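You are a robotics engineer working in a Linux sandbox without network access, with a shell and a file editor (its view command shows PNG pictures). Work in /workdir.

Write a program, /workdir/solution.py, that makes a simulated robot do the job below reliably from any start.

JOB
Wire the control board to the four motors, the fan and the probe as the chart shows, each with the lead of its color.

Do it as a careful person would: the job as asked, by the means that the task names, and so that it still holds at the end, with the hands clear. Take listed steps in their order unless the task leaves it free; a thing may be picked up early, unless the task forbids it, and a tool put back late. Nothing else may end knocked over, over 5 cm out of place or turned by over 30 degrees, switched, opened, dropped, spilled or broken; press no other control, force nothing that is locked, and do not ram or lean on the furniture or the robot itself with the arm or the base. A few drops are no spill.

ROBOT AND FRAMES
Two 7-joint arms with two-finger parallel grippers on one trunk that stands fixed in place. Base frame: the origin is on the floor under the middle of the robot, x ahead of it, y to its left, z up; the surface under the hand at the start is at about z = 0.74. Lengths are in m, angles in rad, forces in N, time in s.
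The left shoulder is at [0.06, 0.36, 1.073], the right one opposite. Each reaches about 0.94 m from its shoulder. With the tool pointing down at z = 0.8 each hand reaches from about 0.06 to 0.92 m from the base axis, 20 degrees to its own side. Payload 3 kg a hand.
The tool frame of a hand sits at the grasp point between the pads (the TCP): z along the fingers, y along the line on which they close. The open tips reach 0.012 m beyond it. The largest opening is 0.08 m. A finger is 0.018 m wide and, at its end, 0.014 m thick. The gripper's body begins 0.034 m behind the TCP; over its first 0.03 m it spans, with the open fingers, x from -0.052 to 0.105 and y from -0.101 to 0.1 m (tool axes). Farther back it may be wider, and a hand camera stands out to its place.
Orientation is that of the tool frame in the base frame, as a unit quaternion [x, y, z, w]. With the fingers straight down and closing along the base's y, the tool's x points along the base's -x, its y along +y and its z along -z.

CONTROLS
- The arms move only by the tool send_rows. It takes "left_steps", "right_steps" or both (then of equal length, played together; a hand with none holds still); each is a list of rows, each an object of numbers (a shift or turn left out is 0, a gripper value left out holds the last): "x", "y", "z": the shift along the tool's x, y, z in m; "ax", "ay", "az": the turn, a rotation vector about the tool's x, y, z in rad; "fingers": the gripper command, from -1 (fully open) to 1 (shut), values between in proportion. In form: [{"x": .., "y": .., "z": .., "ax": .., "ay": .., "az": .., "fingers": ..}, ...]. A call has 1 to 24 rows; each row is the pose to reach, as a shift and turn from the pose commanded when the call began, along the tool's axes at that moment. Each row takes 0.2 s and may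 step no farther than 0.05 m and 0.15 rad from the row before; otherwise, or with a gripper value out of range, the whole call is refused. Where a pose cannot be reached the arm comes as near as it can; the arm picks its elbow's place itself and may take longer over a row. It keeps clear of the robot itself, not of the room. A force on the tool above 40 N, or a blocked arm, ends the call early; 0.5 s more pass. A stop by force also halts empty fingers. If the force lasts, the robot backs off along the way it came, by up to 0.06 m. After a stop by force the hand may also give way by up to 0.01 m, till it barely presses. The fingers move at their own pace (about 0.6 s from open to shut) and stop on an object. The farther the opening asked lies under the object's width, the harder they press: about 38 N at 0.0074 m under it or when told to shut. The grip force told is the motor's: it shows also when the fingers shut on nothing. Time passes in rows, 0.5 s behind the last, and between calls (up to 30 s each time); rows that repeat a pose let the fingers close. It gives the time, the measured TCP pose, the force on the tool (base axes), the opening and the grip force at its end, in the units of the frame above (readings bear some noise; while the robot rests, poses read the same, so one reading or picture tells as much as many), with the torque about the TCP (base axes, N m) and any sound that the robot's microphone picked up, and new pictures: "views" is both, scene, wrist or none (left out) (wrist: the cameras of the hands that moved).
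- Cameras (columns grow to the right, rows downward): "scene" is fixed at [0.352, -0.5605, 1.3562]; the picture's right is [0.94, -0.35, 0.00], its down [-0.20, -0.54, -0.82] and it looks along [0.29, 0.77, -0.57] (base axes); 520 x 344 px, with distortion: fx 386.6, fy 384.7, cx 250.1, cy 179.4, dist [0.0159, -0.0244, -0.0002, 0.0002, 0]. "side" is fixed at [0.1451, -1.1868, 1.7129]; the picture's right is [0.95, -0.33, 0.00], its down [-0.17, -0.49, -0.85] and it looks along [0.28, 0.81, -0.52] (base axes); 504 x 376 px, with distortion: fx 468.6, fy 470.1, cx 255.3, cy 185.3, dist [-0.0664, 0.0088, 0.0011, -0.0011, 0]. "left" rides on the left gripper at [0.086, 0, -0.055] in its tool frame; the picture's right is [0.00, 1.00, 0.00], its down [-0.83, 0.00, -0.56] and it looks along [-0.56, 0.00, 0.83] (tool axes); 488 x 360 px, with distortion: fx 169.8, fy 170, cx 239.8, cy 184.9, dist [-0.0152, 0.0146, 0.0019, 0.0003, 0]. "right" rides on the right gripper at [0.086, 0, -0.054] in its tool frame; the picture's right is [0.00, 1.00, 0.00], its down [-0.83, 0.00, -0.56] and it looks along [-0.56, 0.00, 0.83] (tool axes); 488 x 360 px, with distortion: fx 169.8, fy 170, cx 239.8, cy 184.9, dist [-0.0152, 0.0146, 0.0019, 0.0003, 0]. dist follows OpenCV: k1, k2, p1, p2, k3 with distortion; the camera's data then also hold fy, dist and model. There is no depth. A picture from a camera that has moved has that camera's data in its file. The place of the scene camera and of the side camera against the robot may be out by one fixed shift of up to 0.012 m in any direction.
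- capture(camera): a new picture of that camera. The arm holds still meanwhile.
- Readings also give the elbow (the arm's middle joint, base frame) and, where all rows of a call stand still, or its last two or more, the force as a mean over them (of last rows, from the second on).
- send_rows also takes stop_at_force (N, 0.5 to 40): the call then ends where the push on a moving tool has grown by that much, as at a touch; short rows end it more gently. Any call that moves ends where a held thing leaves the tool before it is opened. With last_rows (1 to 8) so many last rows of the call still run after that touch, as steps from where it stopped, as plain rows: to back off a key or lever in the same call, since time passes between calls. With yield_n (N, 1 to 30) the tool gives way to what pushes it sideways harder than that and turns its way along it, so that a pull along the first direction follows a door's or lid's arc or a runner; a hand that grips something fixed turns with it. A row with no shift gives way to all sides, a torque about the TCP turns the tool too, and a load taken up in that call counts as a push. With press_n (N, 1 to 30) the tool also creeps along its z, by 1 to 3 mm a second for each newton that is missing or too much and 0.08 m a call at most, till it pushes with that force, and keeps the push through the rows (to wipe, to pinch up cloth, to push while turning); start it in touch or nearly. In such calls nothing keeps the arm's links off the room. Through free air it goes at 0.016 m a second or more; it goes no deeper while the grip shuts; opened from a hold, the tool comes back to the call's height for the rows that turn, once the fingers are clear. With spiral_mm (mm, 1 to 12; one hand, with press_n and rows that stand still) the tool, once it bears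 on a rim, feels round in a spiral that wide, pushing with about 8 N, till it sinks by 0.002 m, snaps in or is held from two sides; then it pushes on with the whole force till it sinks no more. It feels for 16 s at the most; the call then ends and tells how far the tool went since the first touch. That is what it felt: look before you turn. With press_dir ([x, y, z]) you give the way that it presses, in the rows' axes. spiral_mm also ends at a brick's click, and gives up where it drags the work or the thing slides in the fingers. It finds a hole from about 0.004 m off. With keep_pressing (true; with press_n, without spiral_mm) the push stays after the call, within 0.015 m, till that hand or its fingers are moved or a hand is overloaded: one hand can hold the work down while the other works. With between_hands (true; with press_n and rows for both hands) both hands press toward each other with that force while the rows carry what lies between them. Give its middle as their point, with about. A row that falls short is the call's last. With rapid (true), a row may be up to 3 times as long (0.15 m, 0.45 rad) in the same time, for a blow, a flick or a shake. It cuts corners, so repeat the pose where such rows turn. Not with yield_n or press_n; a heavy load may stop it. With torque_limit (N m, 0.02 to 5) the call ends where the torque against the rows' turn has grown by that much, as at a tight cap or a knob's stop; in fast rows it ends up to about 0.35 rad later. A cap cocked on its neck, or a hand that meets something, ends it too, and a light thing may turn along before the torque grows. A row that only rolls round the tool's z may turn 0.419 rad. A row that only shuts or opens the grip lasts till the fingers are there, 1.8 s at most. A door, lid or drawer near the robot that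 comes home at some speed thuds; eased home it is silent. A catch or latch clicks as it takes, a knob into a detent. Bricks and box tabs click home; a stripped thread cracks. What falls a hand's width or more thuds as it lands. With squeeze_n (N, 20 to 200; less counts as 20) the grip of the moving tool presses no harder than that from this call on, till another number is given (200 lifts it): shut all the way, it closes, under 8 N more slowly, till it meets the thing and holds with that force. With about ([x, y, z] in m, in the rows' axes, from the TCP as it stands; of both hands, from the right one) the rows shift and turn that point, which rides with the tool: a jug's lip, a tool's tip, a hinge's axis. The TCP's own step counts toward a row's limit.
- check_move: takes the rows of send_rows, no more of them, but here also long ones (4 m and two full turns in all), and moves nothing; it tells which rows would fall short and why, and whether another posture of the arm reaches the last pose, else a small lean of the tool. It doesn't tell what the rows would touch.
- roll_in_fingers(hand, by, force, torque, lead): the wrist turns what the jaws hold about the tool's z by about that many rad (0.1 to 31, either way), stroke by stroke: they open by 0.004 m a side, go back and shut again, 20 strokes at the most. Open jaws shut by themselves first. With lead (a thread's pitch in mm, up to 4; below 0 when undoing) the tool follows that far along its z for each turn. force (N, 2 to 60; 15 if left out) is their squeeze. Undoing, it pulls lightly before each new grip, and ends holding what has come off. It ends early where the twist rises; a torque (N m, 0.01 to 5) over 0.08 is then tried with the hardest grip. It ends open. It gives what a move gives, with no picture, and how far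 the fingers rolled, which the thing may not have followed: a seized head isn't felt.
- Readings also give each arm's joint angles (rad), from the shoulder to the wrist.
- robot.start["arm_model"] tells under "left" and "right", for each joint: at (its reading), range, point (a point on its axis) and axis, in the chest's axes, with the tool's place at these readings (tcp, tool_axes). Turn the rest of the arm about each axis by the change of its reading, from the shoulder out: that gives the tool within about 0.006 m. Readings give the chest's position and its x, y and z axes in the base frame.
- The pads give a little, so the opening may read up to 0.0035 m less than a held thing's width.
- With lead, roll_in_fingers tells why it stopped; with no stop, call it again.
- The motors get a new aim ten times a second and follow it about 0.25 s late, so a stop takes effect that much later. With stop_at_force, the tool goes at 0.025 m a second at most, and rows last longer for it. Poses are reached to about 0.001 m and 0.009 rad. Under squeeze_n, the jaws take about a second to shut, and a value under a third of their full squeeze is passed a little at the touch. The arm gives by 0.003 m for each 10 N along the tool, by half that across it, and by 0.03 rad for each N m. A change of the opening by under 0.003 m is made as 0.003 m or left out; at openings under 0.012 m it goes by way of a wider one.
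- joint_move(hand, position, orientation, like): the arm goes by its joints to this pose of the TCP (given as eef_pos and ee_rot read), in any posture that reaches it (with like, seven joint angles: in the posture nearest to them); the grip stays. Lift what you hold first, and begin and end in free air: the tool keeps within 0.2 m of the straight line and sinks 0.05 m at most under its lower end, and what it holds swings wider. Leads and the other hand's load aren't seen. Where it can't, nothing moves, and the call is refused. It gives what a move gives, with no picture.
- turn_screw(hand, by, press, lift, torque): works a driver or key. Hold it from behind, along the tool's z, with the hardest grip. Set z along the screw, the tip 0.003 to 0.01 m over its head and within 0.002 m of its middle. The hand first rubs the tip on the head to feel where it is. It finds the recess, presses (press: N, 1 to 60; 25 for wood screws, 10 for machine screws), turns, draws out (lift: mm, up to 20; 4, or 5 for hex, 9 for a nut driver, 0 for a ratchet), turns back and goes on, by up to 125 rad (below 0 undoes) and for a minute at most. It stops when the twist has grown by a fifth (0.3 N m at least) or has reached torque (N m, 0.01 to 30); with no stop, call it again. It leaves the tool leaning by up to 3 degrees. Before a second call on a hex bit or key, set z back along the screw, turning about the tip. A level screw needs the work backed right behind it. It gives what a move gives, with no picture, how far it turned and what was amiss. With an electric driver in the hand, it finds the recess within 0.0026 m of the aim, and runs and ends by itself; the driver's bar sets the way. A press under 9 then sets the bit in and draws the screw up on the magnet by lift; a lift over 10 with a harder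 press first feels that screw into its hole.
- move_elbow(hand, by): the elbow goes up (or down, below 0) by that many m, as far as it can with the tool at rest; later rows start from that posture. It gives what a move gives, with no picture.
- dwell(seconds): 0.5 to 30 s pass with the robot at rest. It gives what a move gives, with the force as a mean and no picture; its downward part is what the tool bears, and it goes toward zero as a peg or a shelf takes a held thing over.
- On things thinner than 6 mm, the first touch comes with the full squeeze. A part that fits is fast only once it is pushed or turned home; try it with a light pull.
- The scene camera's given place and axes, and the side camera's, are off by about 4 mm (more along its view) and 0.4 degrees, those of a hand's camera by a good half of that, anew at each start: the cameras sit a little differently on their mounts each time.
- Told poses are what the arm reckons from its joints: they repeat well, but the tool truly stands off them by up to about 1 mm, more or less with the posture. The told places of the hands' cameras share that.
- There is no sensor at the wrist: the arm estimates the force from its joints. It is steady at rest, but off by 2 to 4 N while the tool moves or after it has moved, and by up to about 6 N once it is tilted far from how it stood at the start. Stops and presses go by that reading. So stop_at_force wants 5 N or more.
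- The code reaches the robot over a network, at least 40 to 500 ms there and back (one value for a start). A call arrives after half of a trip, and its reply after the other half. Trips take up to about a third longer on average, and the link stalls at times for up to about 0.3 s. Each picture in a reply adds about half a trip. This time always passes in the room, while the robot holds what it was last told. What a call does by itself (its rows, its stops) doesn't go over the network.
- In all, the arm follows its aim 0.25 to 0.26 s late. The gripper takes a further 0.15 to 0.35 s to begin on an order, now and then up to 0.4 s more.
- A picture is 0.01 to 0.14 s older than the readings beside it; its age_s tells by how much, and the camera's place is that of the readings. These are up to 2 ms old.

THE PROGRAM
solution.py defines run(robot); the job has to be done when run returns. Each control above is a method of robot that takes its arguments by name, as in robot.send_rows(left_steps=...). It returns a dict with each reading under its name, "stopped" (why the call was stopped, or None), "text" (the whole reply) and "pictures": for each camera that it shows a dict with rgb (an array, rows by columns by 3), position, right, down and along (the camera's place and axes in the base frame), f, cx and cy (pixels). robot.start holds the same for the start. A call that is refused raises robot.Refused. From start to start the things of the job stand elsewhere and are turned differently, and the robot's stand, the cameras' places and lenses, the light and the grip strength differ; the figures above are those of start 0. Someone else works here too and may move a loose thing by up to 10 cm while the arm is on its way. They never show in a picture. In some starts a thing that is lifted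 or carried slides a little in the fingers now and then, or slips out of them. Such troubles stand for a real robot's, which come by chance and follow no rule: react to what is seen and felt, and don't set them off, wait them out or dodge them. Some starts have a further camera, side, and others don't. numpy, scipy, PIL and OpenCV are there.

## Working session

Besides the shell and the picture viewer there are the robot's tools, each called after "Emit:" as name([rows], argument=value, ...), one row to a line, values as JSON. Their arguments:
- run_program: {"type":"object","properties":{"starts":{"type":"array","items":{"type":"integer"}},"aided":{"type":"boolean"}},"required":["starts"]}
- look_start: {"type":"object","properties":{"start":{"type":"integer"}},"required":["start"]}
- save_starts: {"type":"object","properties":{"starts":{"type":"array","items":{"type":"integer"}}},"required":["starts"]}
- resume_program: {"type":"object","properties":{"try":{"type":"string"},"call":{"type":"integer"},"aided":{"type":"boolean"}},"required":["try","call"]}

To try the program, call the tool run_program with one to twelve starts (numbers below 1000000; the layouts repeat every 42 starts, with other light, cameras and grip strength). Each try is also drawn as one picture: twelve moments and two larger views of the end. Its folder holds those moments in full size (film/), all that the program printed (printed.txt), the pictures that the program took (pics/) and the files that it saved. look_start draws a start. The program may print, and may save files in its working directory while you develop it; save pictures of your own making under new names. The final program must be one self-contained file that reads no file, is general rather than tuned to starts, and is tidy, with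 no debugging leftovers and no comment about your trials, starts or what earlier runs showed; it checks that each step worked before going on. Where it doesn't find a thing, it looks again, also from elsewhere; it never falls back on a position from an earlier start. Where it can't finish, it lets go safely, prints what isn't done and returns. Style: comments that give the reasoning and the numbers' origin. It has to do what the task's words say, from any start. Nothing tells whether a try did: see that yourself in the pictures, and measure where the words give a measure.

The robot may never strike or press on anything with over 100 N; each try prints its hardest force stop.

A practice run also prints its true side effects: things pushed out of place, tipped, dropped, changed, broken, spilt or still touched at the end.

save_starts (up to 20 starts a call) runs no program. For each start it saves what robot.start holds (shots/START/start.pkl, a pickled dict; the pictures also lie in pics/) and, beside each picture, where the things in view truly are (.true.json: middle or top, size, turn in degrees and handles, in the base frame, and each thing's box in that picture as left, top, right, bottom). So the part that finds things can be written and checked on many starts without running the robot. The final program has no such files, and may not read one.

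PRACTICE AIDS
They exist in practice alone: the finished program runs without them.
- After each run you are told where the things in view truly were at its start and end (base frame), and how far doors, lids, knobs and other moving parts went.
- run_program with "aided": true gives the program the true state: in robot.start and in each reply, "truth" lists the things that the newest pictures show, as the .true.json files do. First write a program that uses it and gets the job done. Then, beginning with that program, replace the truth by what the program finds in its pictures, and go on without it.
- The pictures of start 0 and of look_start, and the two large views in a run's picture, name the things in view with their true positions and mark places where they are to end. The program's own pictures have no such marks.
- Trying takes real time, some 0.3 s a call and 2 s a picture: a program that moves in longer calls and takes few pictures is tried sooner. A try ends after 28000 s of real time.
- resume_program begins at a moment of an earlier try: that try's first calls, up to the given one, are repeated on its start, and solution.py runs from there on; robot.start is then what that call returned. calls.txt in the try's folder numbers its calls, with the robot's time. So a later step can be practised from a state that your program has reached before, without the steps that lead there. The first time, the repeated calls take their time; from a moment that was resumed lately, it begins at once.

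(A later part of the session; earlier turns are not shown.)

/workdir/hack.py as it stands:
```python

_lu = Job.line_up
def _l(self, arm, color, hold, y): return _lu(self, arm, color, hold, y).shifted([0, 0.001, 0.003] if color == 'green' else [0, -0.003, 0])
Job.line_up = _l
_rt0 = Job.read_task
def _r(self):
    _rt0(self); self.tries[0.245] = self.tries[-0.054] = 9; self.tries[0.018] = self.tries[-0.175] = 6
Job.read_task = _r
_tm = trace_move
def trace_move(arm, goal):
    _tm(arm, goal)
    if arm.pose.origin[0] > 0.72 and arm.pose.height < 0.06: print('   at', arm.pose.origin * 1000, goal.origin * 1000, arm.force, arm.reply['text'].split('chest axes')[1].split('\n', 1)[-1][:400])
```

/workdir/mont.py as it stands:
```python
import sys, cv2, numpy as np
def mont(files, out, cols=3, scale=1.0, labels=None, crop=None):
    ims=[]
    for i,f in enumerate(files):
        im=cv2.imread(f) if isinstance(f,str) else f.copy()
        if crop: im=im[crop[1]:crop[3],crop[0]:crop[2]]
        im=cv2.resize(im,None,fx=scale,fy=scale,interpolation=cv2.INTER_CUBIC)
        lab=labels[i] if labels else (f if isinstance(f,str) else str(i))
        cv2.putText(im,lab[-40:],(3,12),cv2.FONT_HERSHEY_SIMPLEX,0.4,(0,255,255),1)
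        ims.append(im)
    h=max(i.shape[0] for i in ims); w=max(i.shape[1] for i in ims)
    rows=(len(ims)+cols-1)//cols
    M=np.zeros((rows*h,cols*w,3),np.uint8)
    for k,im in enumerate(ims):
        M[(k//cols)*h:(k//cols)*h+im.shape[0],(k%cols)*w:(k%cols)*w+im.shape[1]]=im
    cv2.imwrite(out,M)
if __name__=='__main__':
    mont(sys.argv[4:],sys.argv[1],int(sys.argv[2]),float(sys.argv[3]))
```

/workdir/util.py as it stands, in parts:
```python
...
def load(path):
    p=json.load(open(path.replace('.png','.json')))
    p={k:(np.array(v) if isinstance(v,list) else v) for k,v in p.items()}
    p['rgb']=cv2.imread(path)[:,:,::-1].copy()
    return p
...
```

Emit:
run_program(starts=[463,634,847,1272,1695,2538,3384,6327,9274,31538,40,41])

```text
start 463: the program ran to its end; ended at 600 s after 238 calls; force stops 0; side effects: none; picture: runs/023_start463/film.png
truly, at the start (base frame, m): red lead middle [0.601, 0.488, 0.743]; red plug middle [0.714, 0.425, 0.747], turned -106.0 degrees; red plug middle [0.731, 0.483, 0.747], turned -106.0 degrees; yellow lead middle [0.554, 0.67, 0.743]; yellow plug middle [0.631, 0.566, 0.747], turned -130.0 degrees; yellow plug middle [0.67, 0.612, 0.747], turned -130.0 degrees; green lead middle [0.614, 0.335, 0.743]; green plug middle [0.736, 0.291, 0.747], turned -96.0 degrees; green plug middle [0.743, 0.351, 0.747], turned -96.0 degrees; blue lead middle [0.604, 0.2, 0.743]; blue plug middle [0.733, 0.213, 0.747], turned -98.0 degrees; blue plug middle [0.725, 0.154, 0.747], turned -98.0 degrees; orange lead middle [0.584, -0.138, 0.743]; orange plug middle [0.696, -0.073, 0.747], turned -73.0 degrees; orange plug middle [0.713, -0.131, 0.747], turned -73.0 degrees; white lead middle [0.542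, 0.045, 0.743]
truly, at the end (base frame, m): red lead middle [0.681, 0.434, 0.753]; red plug middle [0.799, 0.32, 0.77], turned -90.0 degrees; red plug middle [0.799, 0.545, 0.77], turned -90.0 degrees; yellow lead middle [0.677, 0.376, 0.755]; yellow plug middle [0.799, 0.284, 0.77], turned -90.0 degrees; yellow plug middle [0.799, 0.475, 0.77], turned -90.0 degrees; green lead middle [0.676, 0.324, 0.752]; green plug middle [0.799, 0.248, 0.77], turned -90.0 degrees; green plug middle [0.799, 0.405, 0.77], turned -90.0 degrees; blue lead middle [0.677, 0.149, 0.753]; blue plug middle [0.799, 0.212, 0.77], turned -90.0 degrees; blue plug middle [0.799, 0.055, 0.77], turned -90.0 degrees; orange lead middle [0.68, 0.062, 0.756]; orange plug middle [0.799, 0.176, 0.77], turned -90.0 degrees; orange plug middle [0.799, -0.015, 0.77], turned -90.0 degrees; white lead middle [0.684, 0.047, 0.754]
All leads are plugged in.

start 634: the program ran to its end; ended at 626 s after 211 calls; force stops 0; side effects: none; picture: runs/023_start634/film.png
truly, at the start (base frame, m): red lead middle [0.547, 0.364, 0.743]; red plug middle [0.676, 0.351, 0.747], turned -82.0 degrees; red plug middle [0.668, 0.411, 0.747], turned -82.0 degrees; yellow lead middle [0.576, 0.541, 0.743]; yellow plug middle [0.685, 0.47, 0.747], turned -109.0 degrees; yellow plug middle [0.705, 0.527, 0.747], turned -109.0 degrees; green lead middle [0.608, 0.195, 0.744]; green plug middle [0.737, 0.202, 0.747], turned -76.0 degrees; green plug middle [0.722, 0.26, 0.747], turned -75.0 degrees; blue lead middle [0.587, 0.122, 0.744]; blue plug middle [0.718, 0.152, 0.747], turned -86.0 degrees; blue plug middle [0.708, 0.096, 0.747], turned -89.0 degrees; orange lead middle [0.565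, -0.121, 0.743]; orange plug middle [0.692, -0.099, 0.747], turned -93.0 degrees; orange plug middle [0.689, -0.159, 0.747], turned -93.0 degrees; white lead middle [0.602, 0.044, 0.744]
truly, at the end (base frame, m): red lead middle [0.684, 0.368, 0.753]; red plug middle [0.799, 0.27, 0.77], turned -90.0 degrees; red plug middle [0.799, 0.495, 0.77], turned -90.0 degrees; yellow lead middle [0.679, 0.347, 0.754]; yellow plug middle [0.799, 0.234, 0.77], turned -91.0 degrees; yellow plug middle [0.799, 0.425, 0.77], turned -90.0 degrees; green lead middle [0.681, 0.25, 0.754]; green plug middle [0.799, 0.198, 0.77], turned -90.0 degrees; green plug middle [0.799, 0.355, 0.77], turned -90.0 degrees; blue lead middle [0.677, 0.096, 0.752]; blue plug middle [0.799, 0.162, 0.77], turned -90.0 degrees; blue plug middle [0.799, 0.005, 0.77], turned -90.0 degrees; orange lead middle [0.678, 0.02, 0.754]; orange plug middle [0.799, 0.126, 0.77], turned -90.0 degrees; orange plug middle [0.799, -0.065, 0.77], turned -90.0 degrees; white lead middle [0.685, -0.005, 0.754]
All leads are plugged in.

start 847: the program ran to its end; ended at 643 s after 243 calls; force stops 0; side effects: none; picture: runs/023_start847/film.png
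truly, at the start (base frame, m): red lead middle [0.508, 0.295, 0.741]; red plug middle [0.623, 0.272, 0.747], turned -86.0 degrees; red plug middle [0.645, 0.319, 0.747], turned -86.0 degrees; yellow lead middle [0.578, 0.47, 0.743]; yellow plug middle [0.704, 0.498, 0.747], turned -64.0 degrees; yellow plug middle [0.678, 0.552, 0.747], turned -64.0 degrees; green lead middle [0.587, 0.197, 0.743]; green plug middle [0.717, 0.196, 0.747], turned -80.0 degrees; green plug middle [0.702, 0.255, 0.747], turned -78.0 degrees; blue lead middle [0.591, 0.083, 0.743]; blue plug middle [0.743, 0.106, 0.747], turned -91.0 degrees; blue plug middle [0.687, 0.054, 0.747], turned -82.0 degrees; orange lead middle [0.615, -0.141, 0.743]; orange plug middle [0.744, -0.135, 0.747], turned -101.0 degrees; orange plug middle [0.733, -0.194, 0.747], turned -101.0 degrees; white lead middle [0.588, -0.012, 0.744]
truly, at the end (base frame, m): red lead middle [0.682, 0.382, 0.752]; red plug middle [0.799, 0.27, 0.77], turned -90.0 degrees; red plug middle [0.799, 0.495, 0.77], turned -90.0 degrees; yellow lead middle [0.677, 0.326, 0.755]; yellow plug middle [0.799, 0.234, 0.77], turned -90.0 degrees; yellow plug middle [0.799, 0.425, 0.77], turned -90.0 degrees; green lead middle [0.675, 0.274, 0.753]; green plug middle [0.799, 0.198, 0.77], turned -90.0 degrees; green plug middle [0.799, 0.355, 0.77], turned -90.0 degrees; blue lead middle [0.676, 0.08, 0.752]; blue plug middle [0.799, 0.162, 0.77], turned -90.0 degrees; blue plug middle [0.799, 0.005, 0.77], turned -90.0 degrees; orange lead middle [0.679, 0.015, 0.755]; orange plug middle [0.799, 0.126, 0.77], turned -90.0 degrees; orange plug middle [0.799, -0.065, 0.77], turned -90.0 degrees; white lead middle [0.683, -0.006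, 0.755]
All leads are plugged in.

start 1272: the program ran to its end; ended at 556 s after 233 calls; force stops 0; side effects: none; picture: runs/023_start1272/film.png
truly, at the start (base frame, m): red lead middle [0.556, 0.361, 0.743]; red plug middle [0.685, 0.342, 0.747], turned -85.0 degrees; red plug middle [0.68, 0.401, 0.747], turned -85.0 degrees; yellow lead middle [0.544, 0.507, 0.743]; yellow plug middle [0.663, 0.454, 0.747], turned -101.0 degrees; yellow plug middle [0.674, 0.513, 0.747], turned -101.0 degrees; green lead middle [0.523, 0.168, 0.744]; green plug middle [0.645, 0.181, 0.747], turned -69.0 degrees; green plug middle [0.636, 0.243, 0.747], turned -73.0 degrees; blue lead middle [0.575, 0.166, 0.743]; blue plug middle [0.701, 0.199, 0.747], turned -89.0 degrees; blue plug middle [0.702, 0.14, 0.747], turned -89.0 degrees; orange lead middle [0.466, -0.082, 0.743]; orange plug middle [0.588, -0.128, 0.747], turned -125.0 degrees; orange plug middle [0.553, -0.178, 0.747], turned -124.0 degrees; white lead middle [0.52, -0.067, 0.743]
truly, at the end (base frame, m): red lead middle [0.634, 0.366, 0.753]; red plug middle [0.749, 0.27, 0.77], turned -90.0 degrees; red plug middle [0.749, 0.495, 0.77], turned -90.0 degrees; yellow lead middle [0.629, 0.348, 0.755]; yellow plug middle [0.749, 0.234, 0.77], turned -90.0 degrees; yellow plug middle [0.749, 0.425, 0.77], turned -90.0 degrees; green lead middle [0.628, 0.258, 0.752]; green plug middle [0.749, 0.198, 0.77], turned -90.0 degrees; green plug middle [0.749, 0.355, 0.77], turned -90.0 degrees; blue lead middle [0.625, 0.08, 0.753]; blue plug middle [0.749, 0.162, 0.77], turned -90.0 degrees; blue plug middle [0.749, 0.005, 0.77], turned -90.0 degrees; orange lead middle [0.627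, 0.033, 0.755]; orange plug middle [0.749, 0.126, 0.77], turned -90.0 degrees; orange plug middle [0.749, -0.065, 0.77], turned -90.0 degrees; white lead middle [0.631, -0.022, 0.752]
All leads are plugged in.

start 1695: the program ran to its end; ended at 630 s after 246 calls; force stops 0; side effects: none; picture: runs/023_start1695/film.png
truly, at the start (base frame, m): red lead middle [0.579, 0.389, 0.743]; red plug middle [0.708, 0.374, 0.747], turned -83.0 degrees; red plug middle [0.701, 0.433, 0.747], turned -83.0 degrees; yellow lead middle [0.461, 0.63, 0.742]; yellow plug middle [0.56, 0.546, 0.747], turned -117.0 degrees; yellow plug middle [0.587, 0.6, 0.747], turned -117.0 degrees; green lead middle [0.566, 0.202, 0.743]; green plug middle [0.688, 0.245, 0.747], turned -57.0 degrees; green plug middle [0.655, 0.296, 0.747], turned -57.0 degrees; blue lead middle [0.581, 0.121, 0.744]; blue plug middle [0.686, 0.161, 0.747], turned -59.0 degrees; blue plug middle [0.717, 0.11, 0.747], turned -59.0 degrees; orange lead middle [0.63, -0.23, 0.743]; orange plug middle [0.735, -0.153, 0.747], turned -67.0 degrees; orange plug middle [0.758, -0.208, 0.747], turned -67.0 degrees; white lead middle [0.473, -0.005, 0.742]
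truly, at the end (base frame, m): red lead middle [0.631, 0.431, 0.752]; red plug middle [0.749, 0.32, 0.77], turned -90.0 degrees; red plug middle [0.749, 0.545, 0.77], turned -90.0 degrees; yellow lead middle [0.627, 0.376, 0.755]; yellow plug middle [0.749, 0.284, 0.77], turned -90.0 degrees; yellow plug middle [0.749, 0.475, 0.77], turned -90.0 degrees; green lead middle [0.625, 0.324, 0.753]; green plug middle [0.749, 0.248, 0.77], turned -90.0 degrees; green plug middle [0.749, 0.405, 0.77], turned -90.0 degrees; blue lead middle [0.651, 0.13, 0.753]; blue plug middle [0.749, 0.055, 0.77], turned -90.0 degrees; blue plug middle [0.749, 0.212, 0.77], turned -90.0 degrees; orange lead middle [0.627, 0.082, 0.754]; orange plug middle [0.749, 0.176, 0.77], turned -90.0 degrees; orange plug middle [0.749, -0.015, 0.77], turned -90.0 degrees; white lead middle [0.631, 0.031, 0.753]
All leads are plugged in.

start 2538: the program ran to its end; ended at 788 s after 306 calls; force stops 0; side effects: none; picture: runs/023_start2538/film.png
truly, at the start (base frame, m): red lead middle [0.62, 0.397, 0.743]; red plug middle [0.749, 0.392, 0.747], turned -79.0 degrees; red plug middle [0.738, 0.451, 0.747], turned -79.0 degrees; yellow lead middle [0.621, 0.629, 0.743]; yellow plug middle [0.739, 0.575, 0.747], turned -101.0 degrees; yellow plug middle [0.751, 0.633, 0.747], turned -101.0 degrees; green lead middle [0.63, 0.276, 0.743]; green plug middle [0.759, 0.292, 0.747], turned -69.0 degrees; green plug middle [0.738, 0.348, 0.747], turned -69.0 degrees; blue lead middle [0.58, 0.109, 0.743]; blue plug middle [0.674, 0.198, 0.747], turned -60.0 degrees; blue plug middle [0.704, 0.146, 0.747], turned -60.0 degrees; orange lead middle [0.608, -0.029, 0.744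]; orange plug middle [0.728, -0.076, 0.747], turned -123.0 degrees; orange plug middle [0.695, -0.126, 0.747], turned -123.0 degrees; white lead middle [0.551, -0.023, 0.744]
truly, at the end (base frame, m): red lead middle [0.681, 0.428, 0.752]; red plug middle [0.799, 0.32, 0.77], turned -90.0 degrees; red plug middle [0.799, 0.545, 0.77], turned -90.0 degrees; yellow lead middle [0.677, 0.376, 0.754]; yellow plug middle [0.799, 0.284, 0.77], turned -90.0 degrees; yellow plug middle [0.799, 0.475, 0.77], turned -90.0 degrees; green lead middle [0.675, 0.33, 0.752]; green plug middle [0.799, 0.248, 0.77], turned -90.0 degrees; green plug middle [0.799, 0.405, 0.77], turned -90.0 degrees; blue lead middle [0.688, 0.173, 0.753]; blue plug middle [0.799, 0.212, 0.77], turned -90.0 degrees; blue plug middle [0.799, 0.055, 0.77], turned -90.0 degrees; orange lead middle [0.685, 0.07, 0.754]; orange plug middle [0.799, 0.176, 0.77], turned -90.0 degrees; orange plug middle [0.799, -0.015, 0.77], turned -91.0 degrees; white lead middle [0.694, 0.052, 0.753]
Trying again: the fingers came down on something.
Trying again: the fingers shut on nothing.
Trying again: the plug does not go in.
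All leads are plugged in.

start 3384: the program ran to its end; ended at 562 s after 229 calls; force stops 0; side effects: none; picture: runs/023_start3384/film.png
truly, at the start (base frame, m): red lead middle [0.623, 0.379, 0.743]; red plug middle [0.728, 0.307, 0.747], turned -108.0 degrees; red plug middle [0.754, 0.362, 0.747], turned -111.0 degrees; yellow lead middle [0.573, 0.427, 0.744]; yellow plug middle [0.697, 0.468, 0.747], turned -58.0 degrees; yellow plug middle [0.664, 0.519, 0.747], turned -57.0 degrees; green lead middle [0.609, 0.18, 0.744]; green plug middle [0.741, 0.184, 0.747], turned -73.0 degrees; green plug middle [0.721, 0.242, 0.747], turned -79.0 degrees; blue lead middle [0.593, 0.153, 0.743]; blue plug middle [0.719, 0.102, 0.747], turned -118.0 degrees; blue plug middle [0.678, 0.066, 0.747], turned -122.0 degrees; orange lead middle [0.505, -0.222, 0.741]; orange plug middle [0.63, -0.188, 0.747], turned -89.0 degrees; orange plug middle [0.632, -0.249, 0.747], turned -88.0 degrees; white lead middle [0.627, -0.155, 0.743]
truly, at the end (base frame, m): red lead middle [0.681, 0.333, 0.752]; red plug middle [0.799, 0.22, 0.77], turned -90.0 degrees; red plug middle [0.799, 0.445, 0.77], turned -90.0 degrees; yellow lead middle [0.677, 0.277, 0.755]; yellow plug middle [0.799, 0.184, 0.77], turned -90.0 degrees; yellow plug middle [0.799, 0.375, 0.77], turned -90.0 degrees; green lead middle [0.681, 0.201, 0.753]; green plug middle [0.799, 0.148, 0.77], turned -90.0 degrees; green plug middle [0.799, 0.305, 0.77], turned -90.0 degrees; blue lead middle [0.677, 0.044, 0.753]; blue plug middle [0.799, 0.112, 0.77], turned -90.0 degrees; blue plug middle [0.799, -0.045, 0.77], turned -90.0 degrees; orange lead middle [0.677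, -0.017, 0.754]; orange plug middle [0.799, 0.076, 0.77], turned -90.0 degrees; orange plug middle [0.799, -0.115, 0.77], turned -90.0 degrees; white lead middle [0.681, -0.078, 0.752]
All leads are plugged in.

start 6327: the program ran to its end; ended at 554 s after 237 calls; force stops 0; side effects: none; picture: runs/023_start6327/film.png
truly, at the start (base frame, m): red lead middle [0.498, 0.344, 0.743]; red plug middle [0.656, 0.318, 0.747], turned -99.0 degrees; red plug middle [0.587, 0.406, 0.747], turned -79.0 degrees; yellow lead middle [0.519, 0.455, 0.743]; yellow plug middle [0.641, 0.427, 0.747], turned -90.0 degrees; yellow plug middle [0.65, 0.48, 0.747], turned -92.0 degrees; green lead middle [0.571, 0.235, 0.743]; green plug middle [0.656, 0.141, 0.747], turned -125.0 degrees; green plug middle [0.694, 0.187, 0.747], turned -122.0 degrees; blue lead middle [0.582, 0.111, 0.743]; blue plug middle [0.71, 0.09, 0.747], turned -113.0 degrees; blue plug middle [0.687, 0.035, 0.747], turned -113.0 degrees; orange lead middle [0.608, -0.18, 0.743]; orange plug middle [0.727, -0.233, 0.747], turned -128.0 degrees; orange plug middle [0.69, -0.28, 0.747], turned -128.0 degrees; white lead middle [0.542, -0.003, 0.743]
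truly, at the end (base frame, m): red lead middle [0.631, 0.335, 0.753]; red plug middle [0.749, 0.22, 0.77], turned -90.0 degrees; red plug middle [0.749, 0.445, 0.77], turned -90.0 degrees; yellow lead middle [0.627, 0.277, 0.754]; yellow plug middle [0.749, 0.184, 0.77], turned -90.0 degrees; yellow plug middle [0.749, 0.375, 0.77], turned -90.0 degrees; green lead middle [0.626, 0.229, 0.752]; green plug middle [0.749, 0.148, 0.77], turned -90.0 degrees; green plug middle [0.749, 0.305, 0.77], turned -90.0 degrees; blue lead middle [0.625, 0.036, 0.753]; blue plug middle [0.749, 0.112, 0.77], turned -90.0 degrees; blue plug middle [0.749, -0.045, 0.77], turned -91.0 degrees; orange lead middle [0.627, -0.017, 0.755]; orange plug middle [0.749, 0.076, 0.77], turned -90.0 degrees; orange plug middle [0.749, -0.115, 0.77], turned -90.0 degrees; white lead middle [0.631, -0.068, 0.752]
All leads are plugged in.

start 9274: the program ran to its end; ended at 661 s after 256 calls; force stops 0; side effects: none; picture: runs/023_start9274/film.png
truly, at the start (base frame, m): red lead middle [0.584, 0.336, 0.744]; red plug middle [0.705, 0.288, 0.747], turned -98.0 degrees; red plug middle [0.713, 0.348, 0.747], turned -98.0 degrees; yellow lead middle [0.624, 0.545, 0.743]; yellow plug middle [0.748, 0.504, 0.747], turned -95.0 degrees; yellow plug middle [0.753, 0.564, 0.747], turned -95.0 degrees; green lead middle [0.634, 0.269, 0.743]; green plug middle [0.761, 0.243, 0.747], turned -88.0 degrees; green plug middle [0.759, 0.303, 0.747], turned -88.0 degrees; blue lead middle [0.619, 0.132, 0.743]; blue plug middle [0.734, 0.194, 0.747], turned -75.0 degrees; blue plug middle [0.749, 0.136, 0.747], turned -75.0 degrees; orange lead middle [0.57, -0.2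, 0.743]; orange plug middle [0.691, -0.153, 0.747], turned -86.0 degrees; orange plug middle [0.699, -0.213, 0.747], turned -84.0 degrees; white lead middle [0.602, -0.118, 0.744]
truly, at the end (base frame, m): red lead middle [0.685, 0.315, 0.751]; red plug middle [0.799, 0.22, 0.769], turned -89.0 degrees; red plug middle [0.799, 0.445, 0.77], turned -89.0 degrees; yellow lead middle [0.677, 0.278, 0.754]; yellow plug middle [0.799, 0.184, 0.77], turned -90.0 degrees; yellow plug middle [0.799, 0.375, 0.77], turned -90.0 degrees; green lead middle [0.686, 0.264, 0.752]; green plug middle [0.799, 0.148, 0.77], turned -91.0 degrees; green plug middle [0.799, 0.305, 0.77], turned -90.0 degrees; blue lead middle [0.675, 0.028, 0.754]; blue plug middle [0.799, 0.112, 0.77], turned -90.0 degrees; blue plug middle [0.799, -0.045, 0.77], turned -90.0 degrees; orange lead middle [0.68, -0.031, 0.753]; orange plug middle [0.799, 0.076, 0.77], turned -90.0 degrees; orange plug middle [0.799, -0.115, 0.77], turned -90.0 degrees; white lead middle [0.681, -0.064, 0.752]
Trying again: the fingers came down on something.
All leads are plugged in.

start 31538: the program ran to its end; ended at 1256 s after 546 calls; force stops 2, the hardest at 66 N; side effects: none; picture: runs/023_start31538/film.png
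truly, at the start (base frame, m): red lead middle [0.631, 0.398, 0.743]; red plug middle [0.755, 0.359, 0.747], turned -94.0 degrees; red plug middle [0.759, 0.419, 0.747], turned -94.0 degrees; yellow lead middle [0.631, 0.656, 0.743]; yellow plug middle [0.712, 0.555, 0.747], turned -128.0 degrees; yellow plug middle [0.749, 0.602, 0.747], turned -128.0 degrees; green lead middle [0.562, 0.139, 0.744]; green plug middle [0.69, 0.104, 0.747], turned -91.0 degrees; green plug middle [0.686, 0.174, 0.747], turned -89.0 degrees; blue lead middle [0.626, 0.163, 0.743]; blue plug middle [0.753, 0.187, 0.747], turned -92.0 degrees; blue plug middle [0.751, 0.127, 0.747], turned -92.0 degrees; orange lead middle [0.638, -0.202, 0.743]; orange plug middle [0.727, -0.108, 0.747], turned -56.0 degrees; orange plug middle [0.76, -0.158, 0.747], turned -56.0 degrees; white lead middle [0.625, -0.041, 0.743]
truly, at the end (base frame, m): red lead middle [0.681, 0.383, 0.752]; red plug middle [0.799, 0.27, 0.77], turned -90.0 degrees; red plug middle [0.799, 0.495, 0.77], turned -90.0 degrees; yellow lead middle [0.677, 0.326, 0.754]; yellow plug middle [0.799, 0.234, 0.77], turned -90.0 degrees; yellow plug middle [0.799, 0.425, 0.77], turned -90.0 degrees; green lead middle [0.675, 0.276, 0.751]; green plug middle [0.799, 0.198, 0.77], turned -90.0 degrees; green plug middle [0.799, 0.355, 0.77], turned -90.0 degrees; blue lead middle [0.676, 0.08, 0.755]; blue plug middle [0.799, 0.162, 0.77], turned -90.0 degrees; blue plug middle [0.799, 0.005, 0.77], turned -90.0 degrees; orange lead middle [0.679, 0.025, 0.754]; orange plug middle [0.799, 0.126, 0.77], turned -89.0 degrees; orange plug middle [0.799, -0.065, 0.77], turned -90.0 degrees; white lead middle [0.655, -0.027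, 0.758]
Trying again: the fingers came down on something.
Trying again: the right hand was stopped.
Trying again: the fingers shut on nothing.
Trying again: the plug is tipped in the fingers.
Trying again: the plug is tipped in the fingers.
Trying again: the plug does not go in.
Trying again: the plug is tipped in the fingers.
Trying again: the plug is tipped in the fingers.
Trying again: the plug has slid in the fingers.
Trying again: the plug is tipped in the fingers.
Trying again: the plug does not go in.
Trying again: the plug is tipped in the fingers.
Trying again: the plug has slid in the fingers.
Not done: the white lead is not home in device PROBE.

start 40: the program ran to its end; ended at 615 s after 246 calls; force stops 0; side effects: none; picture: runs/023_start40/film.png
truly, at the start (base frame, m): red lead middle [0.564, 0.408, 0.743]; red plug middle [0.668, 0.33, 0.747], turned -114.0 degrees; red plug middle [0.692, 0.385, 0.747], turned -114.0 degrees; yellow lead middle [0.575, 0.509, 0.744]; yellow plug middle [0.704, 0.522, 0.747], turned -69.0 degrees; yellow plug middle [0.685, 0.579, 0.747], turned -70.0 degrees; green lead middle [0.584, 0.22, 0.743]; green plug middle [0.713, 0.229, 0.747], turned -73.0 degrees; green plug middle [0.695, 0.287, 0.747], turned -73.0 degrees; blue lead middle [0.559, 0.085, 0.743]; blue plug middle [0.673, 0.147, 0.747], turned -75.0 degrees; blue plug middle [0.688, 0.089, 0.747], turned -75.0 degrees; orange lead middle [0.588, -0.177, 0.744]; orange plug middle [0.72, -0.173, 0.747], turned -104.0 degrees; orange plug middle [0.704, -0.231, 0.747], turned -105.0 degrees; white lead middle [0.52, -0.104, 0.743]
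truly, at the end (base frame, m): red lead middle [0.633, 0.368, 0.753]; red plug middle [0.749, 0.27, 0.77], turned -90.0 degrees; red plug middle [0.749, 0.495, 0.77], turned -90.0 degrees; yellow lead middle [0.628, 0.337, 0.754]; yellow plug middle [0.749, 0.234, 0.77], turned -90.0 degrees; yellow plug middle [0.749, 0.425, 0.77], turned -90.0 degrees; green lead middle [0.625, 0.279, 0.753]; green plug middle [0.749, 0.198, 0.77], turned -90.0 degrees; green plug middle [0.749, 0.355, 0.77], turned -90.0 degrees; blue lead middle [0.626, 0.088, 0.751]; blue plug middle [0.749, 0.162, 0.77], turned -90.0 degrees; blue plug middle [0.749, 0.005, 0.77], turned -90.0 degrees; orange lead middle [0.65, 0.007, 0.764]; orange plug middle [0.749, 0.126, 0.77], turned -89.0 degrees; orange plug middle [0.749, -0.065, 0.77], turned -90.0 degrees; white lead middle [0.666, 0.015, 0.758]
All leads are plugged in.

start 41: the program ran to its end; ended at 1000 s after 350 calls; force stops 0; side effects: none; picture: runs/023_start41/film.png
truly, at the start (base frame, m): red lead middle [0.623, 0.387, 0.743]; red plug middle [0.752, 0.377, 0.747], turned -81.0 degrees; red plug middle [0.743, 0.437, 0.747], turned -81.0 degrees; yellow lead middle [0.645, 0.614, 0.743]; yellow plug middle [0.745, 0.531, 0.747], turned -116.0 degrees; yellow plug middle [0.772, 0.585, 0.747], turned -116.0 degrees; green lead middle [0.631, 0.2, 0.743]; green plug middle [0.761, 0.197, 0.747], turned -78.0 degrees; green plug middle [0.749, 0.256, 0.747], turned -78.0 degrees; blue lead middle [0.561, 0.087, 0.743]; blue plug middle [0.679, 0.142, 0.747], turned -79.0 degrees; blue plug middle [0.69, 0.082, 0.747], turned -76.0 degrees; orange lead middle [0.616, -0.173, 0.743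]; orange plug middle [0.745, -0.184, 0.747], turned -108.0 degrees; orange plug middle [0.727, -0.241, 0.747], turned -108.0 degrees; white lead middle [0.608, 0.023, 0.744]
truly, at the end (base frame, m): red lead middle [0.681, 0.382, 0.754]; red plug middle [0.799, 0.27, 0.77], turned -90.0 degrees; red plug middle [0.799, 0.495, 0.77], turned -90.0 degrees; yellow lead middle [0.677, 0.327, 0.755]; yellow plug middle [0.799, 0.234, 0.77], turned -90.0 degrees; yellow plug middle [0.799, 0.425, 0.77], turned -91.0 degrees; green lead middle [0.676, 0.275, 0.752]; green plug middle [0.799, 0.198, 0.77], turned -90.0 degrees; green plug middle [0.799, 0.355, 0.77], turned -90.0 degrees; blue lead middle [0.675, 0.088, 0.752]; blue plug middle [0.799, 0.162, 0.77], turned -90.0 degrees; blue plug middle [0.799, 0.006, 0.77], turned -92.0 degrees; orange lead middle [0.677, 0.031, 0.754]; orange plug middle [0.799, 0.126, 0.77], turned -90.0 degrees; orange plug middle [0.799, -0.065, 0.77], turned -90.0 degrees; white lead middle [0.681, -0.028, 0.753]
Trying again: the plug is not clearly seen.
Trying again: the plug is not clearly seen.
Trying again: the plug is not clearly seen.
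Trying again: the plug is not clearly seen.
All leads are plugged in.
```

```bash
cd /workdir; d=runs/023_start31538; ls $d; ls $d/pics | wc -l; ls $d/pics | head -8; head -12 $d/calls.txt | cut -c1-260; grep -n -i "force on\|overload\|40 N\|blocked" $d/calls.txt | head; cat $d/printed.txt | head -3
```

```text
calls.txt
film
film.png
pics
printed.txt
solution.py
414
000_left.json
000_left.png
000_right.json
000_right.png
000_scene.json
000_scene.png
000_side.json
000_side.png
1 2.2 s send_rows
2 5.4 s send_rows
3 7.8 s send_rows
4 9.8 s send_rows
5 13.9 s send_rows
6 16.1 s send_rows
7 18.5 s send_rows
8 21.7 s send_rows
9 25.4 s send_rows
10 28.8 s send_rows
11 33.6 s send_rows
12 35.0 s send_rows
Trying again: the fingers came down on something.
Trying again: the right hand was stopped.
Trying again: the fingers shut on nothing.
```

View /workdir/runs/023_start31538/film.png

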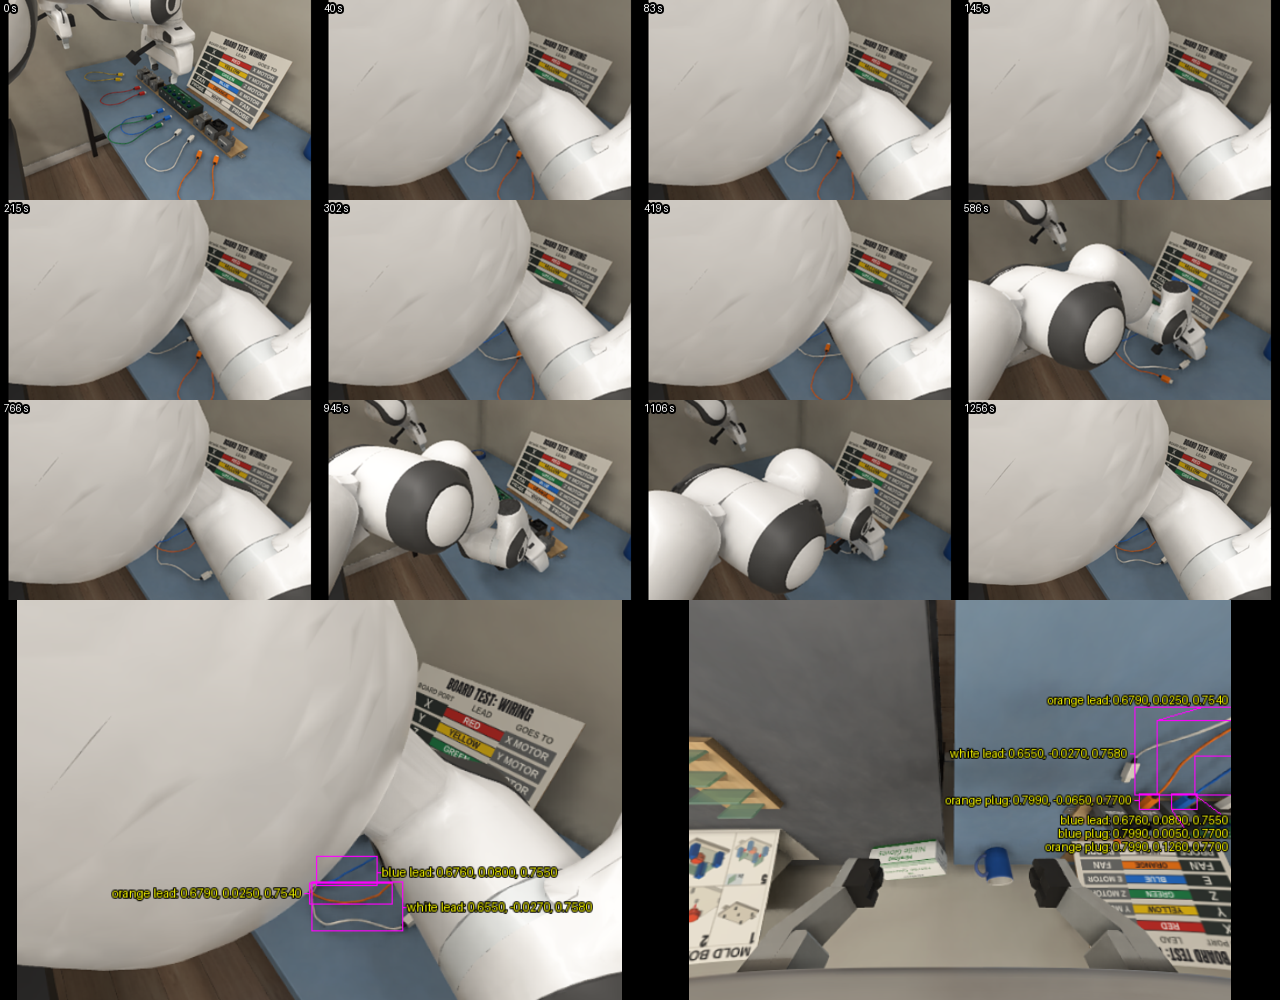

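```bash
cd /workdir && d=runs/023_start31538; ls $d/pics | tail -4; cat $d/pics/$(ls $d/pics | grep json | tail -1); echo; cat > pp.py <<'E'
import sys,glob,json,cv2,numpy as np
from mont import mont
# pp.py RUN_START            -> list ; pp.py RUN_START cols scale a-b,c [crop]
r,s=sys.argv[1].split('_'); d=f'runs/{int(r):03d}_start{s}/pics'
F={int(f.split('/')[-1][:3]):f for f in sorted(glob.glob(d+'/*.png')) if 'left' in f or 'right' in f}
if len(sys.argv)==2:
    for n,f in F.items():
        j=json.load(open(f[:-3]+'json')); print(n,f.split('_')[-1][0],*np.round(np.array(j['position'])*100).astype(int),end=' | ')
else:
    ns=[n for q in sys.argv[4].split(',') for n in range(int(q.split('-')[0]),int(q.split('-')[-1])+1) if n in F]
    mont([cv2.imread(F[n])[::-1,::-1].copy() for n in ns],'tmp/m.png',int(sys.argv[2]),float(sys.argv[3]),labels=[f'{n}{F[n].split("_")[-1][0]}' for n in ns],crop=eval(sys.argv[5]) if len(sys.argv)>5 else None)
E
python pp.py 23_31538
```

```text
601_right.json
601_right.png
602_right.json
602_right.png
{"position": [0.6911, -0.0954, 0.8543], "right": [-0.0029, 1.0, 0.0006], "down": [0.6535, 0.0014, 0.7569], "along": [0.7569, 0.0025, -0.6535], "f": 169.8, "cx": 239.8, "cy": 184.9, "fy": 170.0, "dist": [-0.0152, 0.0146, 0.0019, 0.0003, 0], "model": "radial", "age_s": 0.099}
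0 r 53 -2 113 | 1 l 50 47 103 | 2 r 50 -47 103 | 4 l 52 16 98 | 5 l 71 16 97 | 6 l 69 42 85 | 8 l 69 18 85 | 10 r 69 -7 86 | 12 r 54 -12 96 | 13 r 54 18 96 | 16 l 54 48 96 | 19 l 68 42 88 | 20 l 64 37 86 | 22 l 64 48 86 | 27 l 66 43 84 | 30 l 66 49 80 | 36 l 58 36 96 | 37 l 67 37 88 | 39 l 63 33 86 | 40 l 65 43 86 | 46 l 65 37 84 | 49 l 66 27 80 | 57 l 54 17 96 | 58 l 60 17 88 | 59 l 56 12 86 | 61 l 56 23 86 | 66 l 58 17 84 | 70 l 66 35 80 | 77 l 55 10 96 | 79 l 61 15 88 | 80 l 55 13 86 | 81 l 62 22 86 | 86 l 60 17 84 | 89 l 66 20 80 | 97 l 58 3 96 | 98 l 66 0 88 | 99 l 64 -6 86 | 100 l 60 4 86 | 105 l 64 -1 84 | 108 l 67 9 80 | 113 l 58 -3 96 | 116 r 67 -3 88 | 117 r 63 -8 86 | 118 r 64 3 86 | 123 r 65 -3 84 | 126 r 66 -14 80 | 135 l 58 19 96 | 136 l 68 16 88 | 137 l 62 13 86 | 138 l 67 23 86 | 143 l 66 17 84 | 146 l 66 0 80 | 153 l 58 19 96 | 155 l 69 15 88 | 156 l 67 9 86 | 157 l 63 19 86 | 162 l 58 -11 96 | 163 l 58 18 96 | 165 l 69 15 88 | 166 l 68 8 86 | 167 l 63 18 86 | 179 l 58 -11 96 | 180 l 58 15 96 | 181 l 66 12 88 | 182 l 65 5 86 | 184 l 60 15 86 | 188 l 64 11 84 | 190 l 67 16 80 | 197 l 58 -11 96 | 198 l 65 -15 88 | 199 l 62 -19 86 | 200 l 60 -14 86 | 212 l 57 55 96 | 213 l 54 48 96 | 215 l 54 18 96 | 216 l 57 -6 96 | 217 l 65 -11 88 | 218 l 64 -17 86 | 219 l 58 -9 86 | 223 l 63 -12 84 | 227 l 66 12 80 | 234 l 58 -16 96 | 236 r 72 -11 88 | 238 r 65 -13 86 | 239 r 72 -4 87 | 255 l 57 55 96 | 256 l 54 48 96 | 257 l 54 18 96 | 258 l 58 -16 96 | 260 r 70 -12 88 | 262 r 64 -13 86 | 263 r 71 -5 86 | 276 l 69 45 85 | 277 l 69 42 85 | 278 l 69 39 85 | 279 l 69 21 85 | 280 l 69 18 85 | 281 l 69 15 85 | 283 r 69 -4 85 | 284 r 69 -7 86 | 285 r 69 -10 85 | 293 l 57 56 96 | 295 l 54 48 96 | 296 l 54 18 96 | 297 l 54 -12 96 | 299 r 71 -25 88 | 300 r 65 -24 86 | 301 r 65 -14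 86 | 306 r 66 -18 82 | 308 r 68 -14 83 | 316 r 53 -20 96 | 317 r 65 -15 88 | 318 r 62 -21 86 | 319 r 61 -10 86 | 324 r 63 -16 82 | 326 r 68 -14 83 | 332 r 68 -14 82 | 340 r 53 -20 96 | 341 r 61 -15 88 | 343 r 55 -17 86 | 344 r 62 -8 86 | 348 r 63 -11 84 | 350 r 66 -7 80 | 357 r 58 -14 96 | 359 r 70 -12 88 | 360 r 65 -16 86 | 361 r 67 -5 86 | 373 l 57 56 96 | 375 l 54 48 96 | 376 l 54 18 96 | 377 l 57 56 96 | 378 l 65 61 88 | 379 l 58 59 86 | 380 l 65 67 86 | 384 l 63 62 84 | 387 l 66 23 80 | 394 l 58 60 96 | 396 l 67 50 88 | 397 l 68 43 86 | 398 l 61 52 86 | 402 l 67 47 84 | 404 l 66 42 81 | 411 l 58 7 96 | 412 l 54 -21 96 | 414 r 60 -18 88 | 415 r 55 -22 86 | 416 r 58 -11 86 | 420 r 58 -17 82 | 422 r 68 -14 83 | 428 r 68 -14 83 | 440 r 54 -12 96 | 441 r 66 -14 88 | 442 r 62 -19 86 | 443 r 61 -8 86 | 448 r 63 -14 82 | 450 r 68 -14 83 | 456 r 68 -13 82 | 464 r 54 -12 96 | 465 r 65 -14 88 | 466 r 62 -19 86 | 467 r 61 -8 86 | 471 r 62 -14 82 | 474 r 68 -14 83 | 482 r 54 -12 96 | 483 r 65 -13 88 | 484 r 62 -19 86 | 485 r 61 -8 86 | 489 r 62 -14 82 | 491 r 68 -14 83 | 499 r 54 -12 96 | 500 r 65 -14 88 | 502 r 61 -20 86 | 503 r 61 -9 86 | 507 r 62 -15 82 | 509 r 68 -14 82 | 517 r 54 -12 96 | 518 r 65 -14 88 | 519 r 61 -20 86 | 520 r 61 -9 86 | 524 r 62 -14 82 | 526 r 68 -14 83 | 531 r 68 -14 83 | 542 r 54 -12 96 | 543 r 65 -13 88 | 544 r 61 -18 86 | 545 r 61 -7 86 | 549 r 62 -13 82 | 551 r 68 -14 83 | 560 r 54 -12 96 | 562 r 65 -13 88 | 563 r 61 -19 86 | 564 r 61 -8 86 | 568 r 62 -14 82 | 570 r 68 -14 83 | 578 r 54 -12 96 | 580 l 69 45 85 | 581 l 69 42 85 | 582 l 69 39 85 | 583 l 69 21 85 | 584 l 69 18 85 | 585 l 69 15 86 | 600 r 69 -3 85 | 601 r 69 -7 85 | 602 r 69 -10 85 | 
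```

```bash
cd /workdir && python pp.py 23_31538 4 0.8 299-301,306,308,316,317,324,326,332,414,420,422,428,441,450
```

```text
(no output)
```

View /workdir/tmp/m.png

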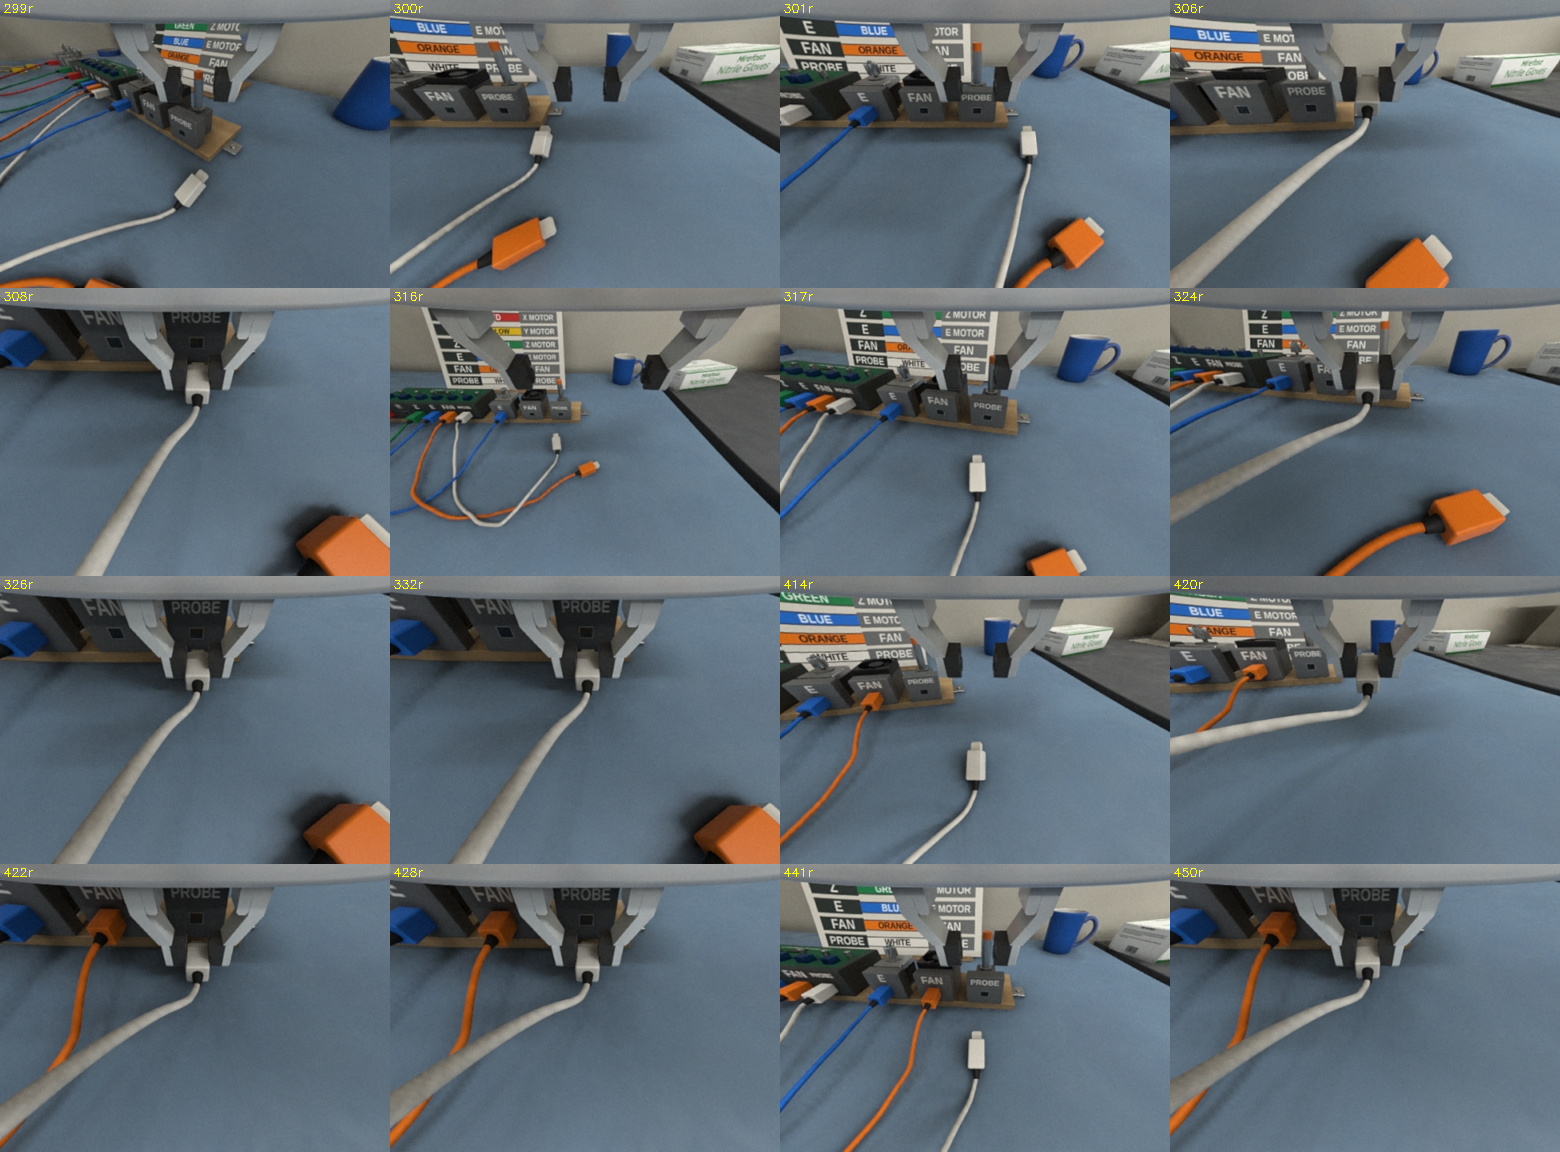

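```bash
cd /workdir && python pp.py 23_31538 4 0.8 113,116,123,126,162,197,198,216,217,234,236,239,258,260,263,284
```

```text
(no output)
```

View /workdir/tmp/m.png

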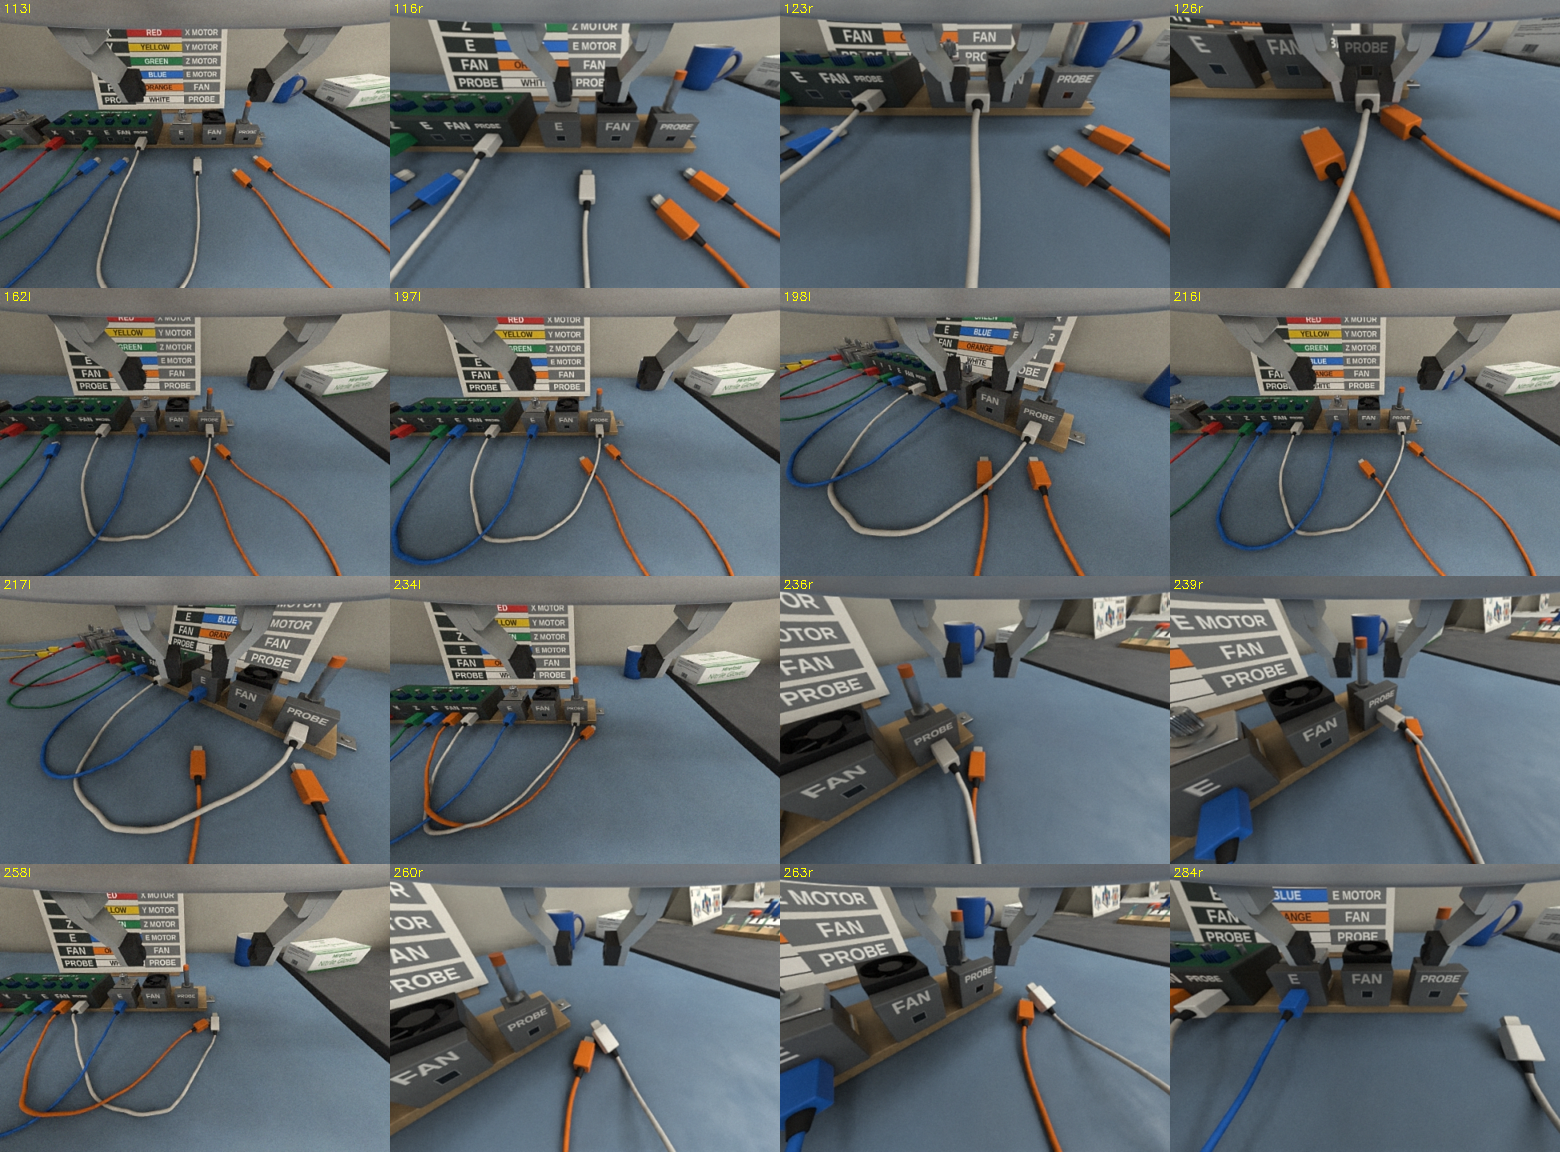

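```bash
cd /workdir; python build.py
```

```text
1543 lines
```

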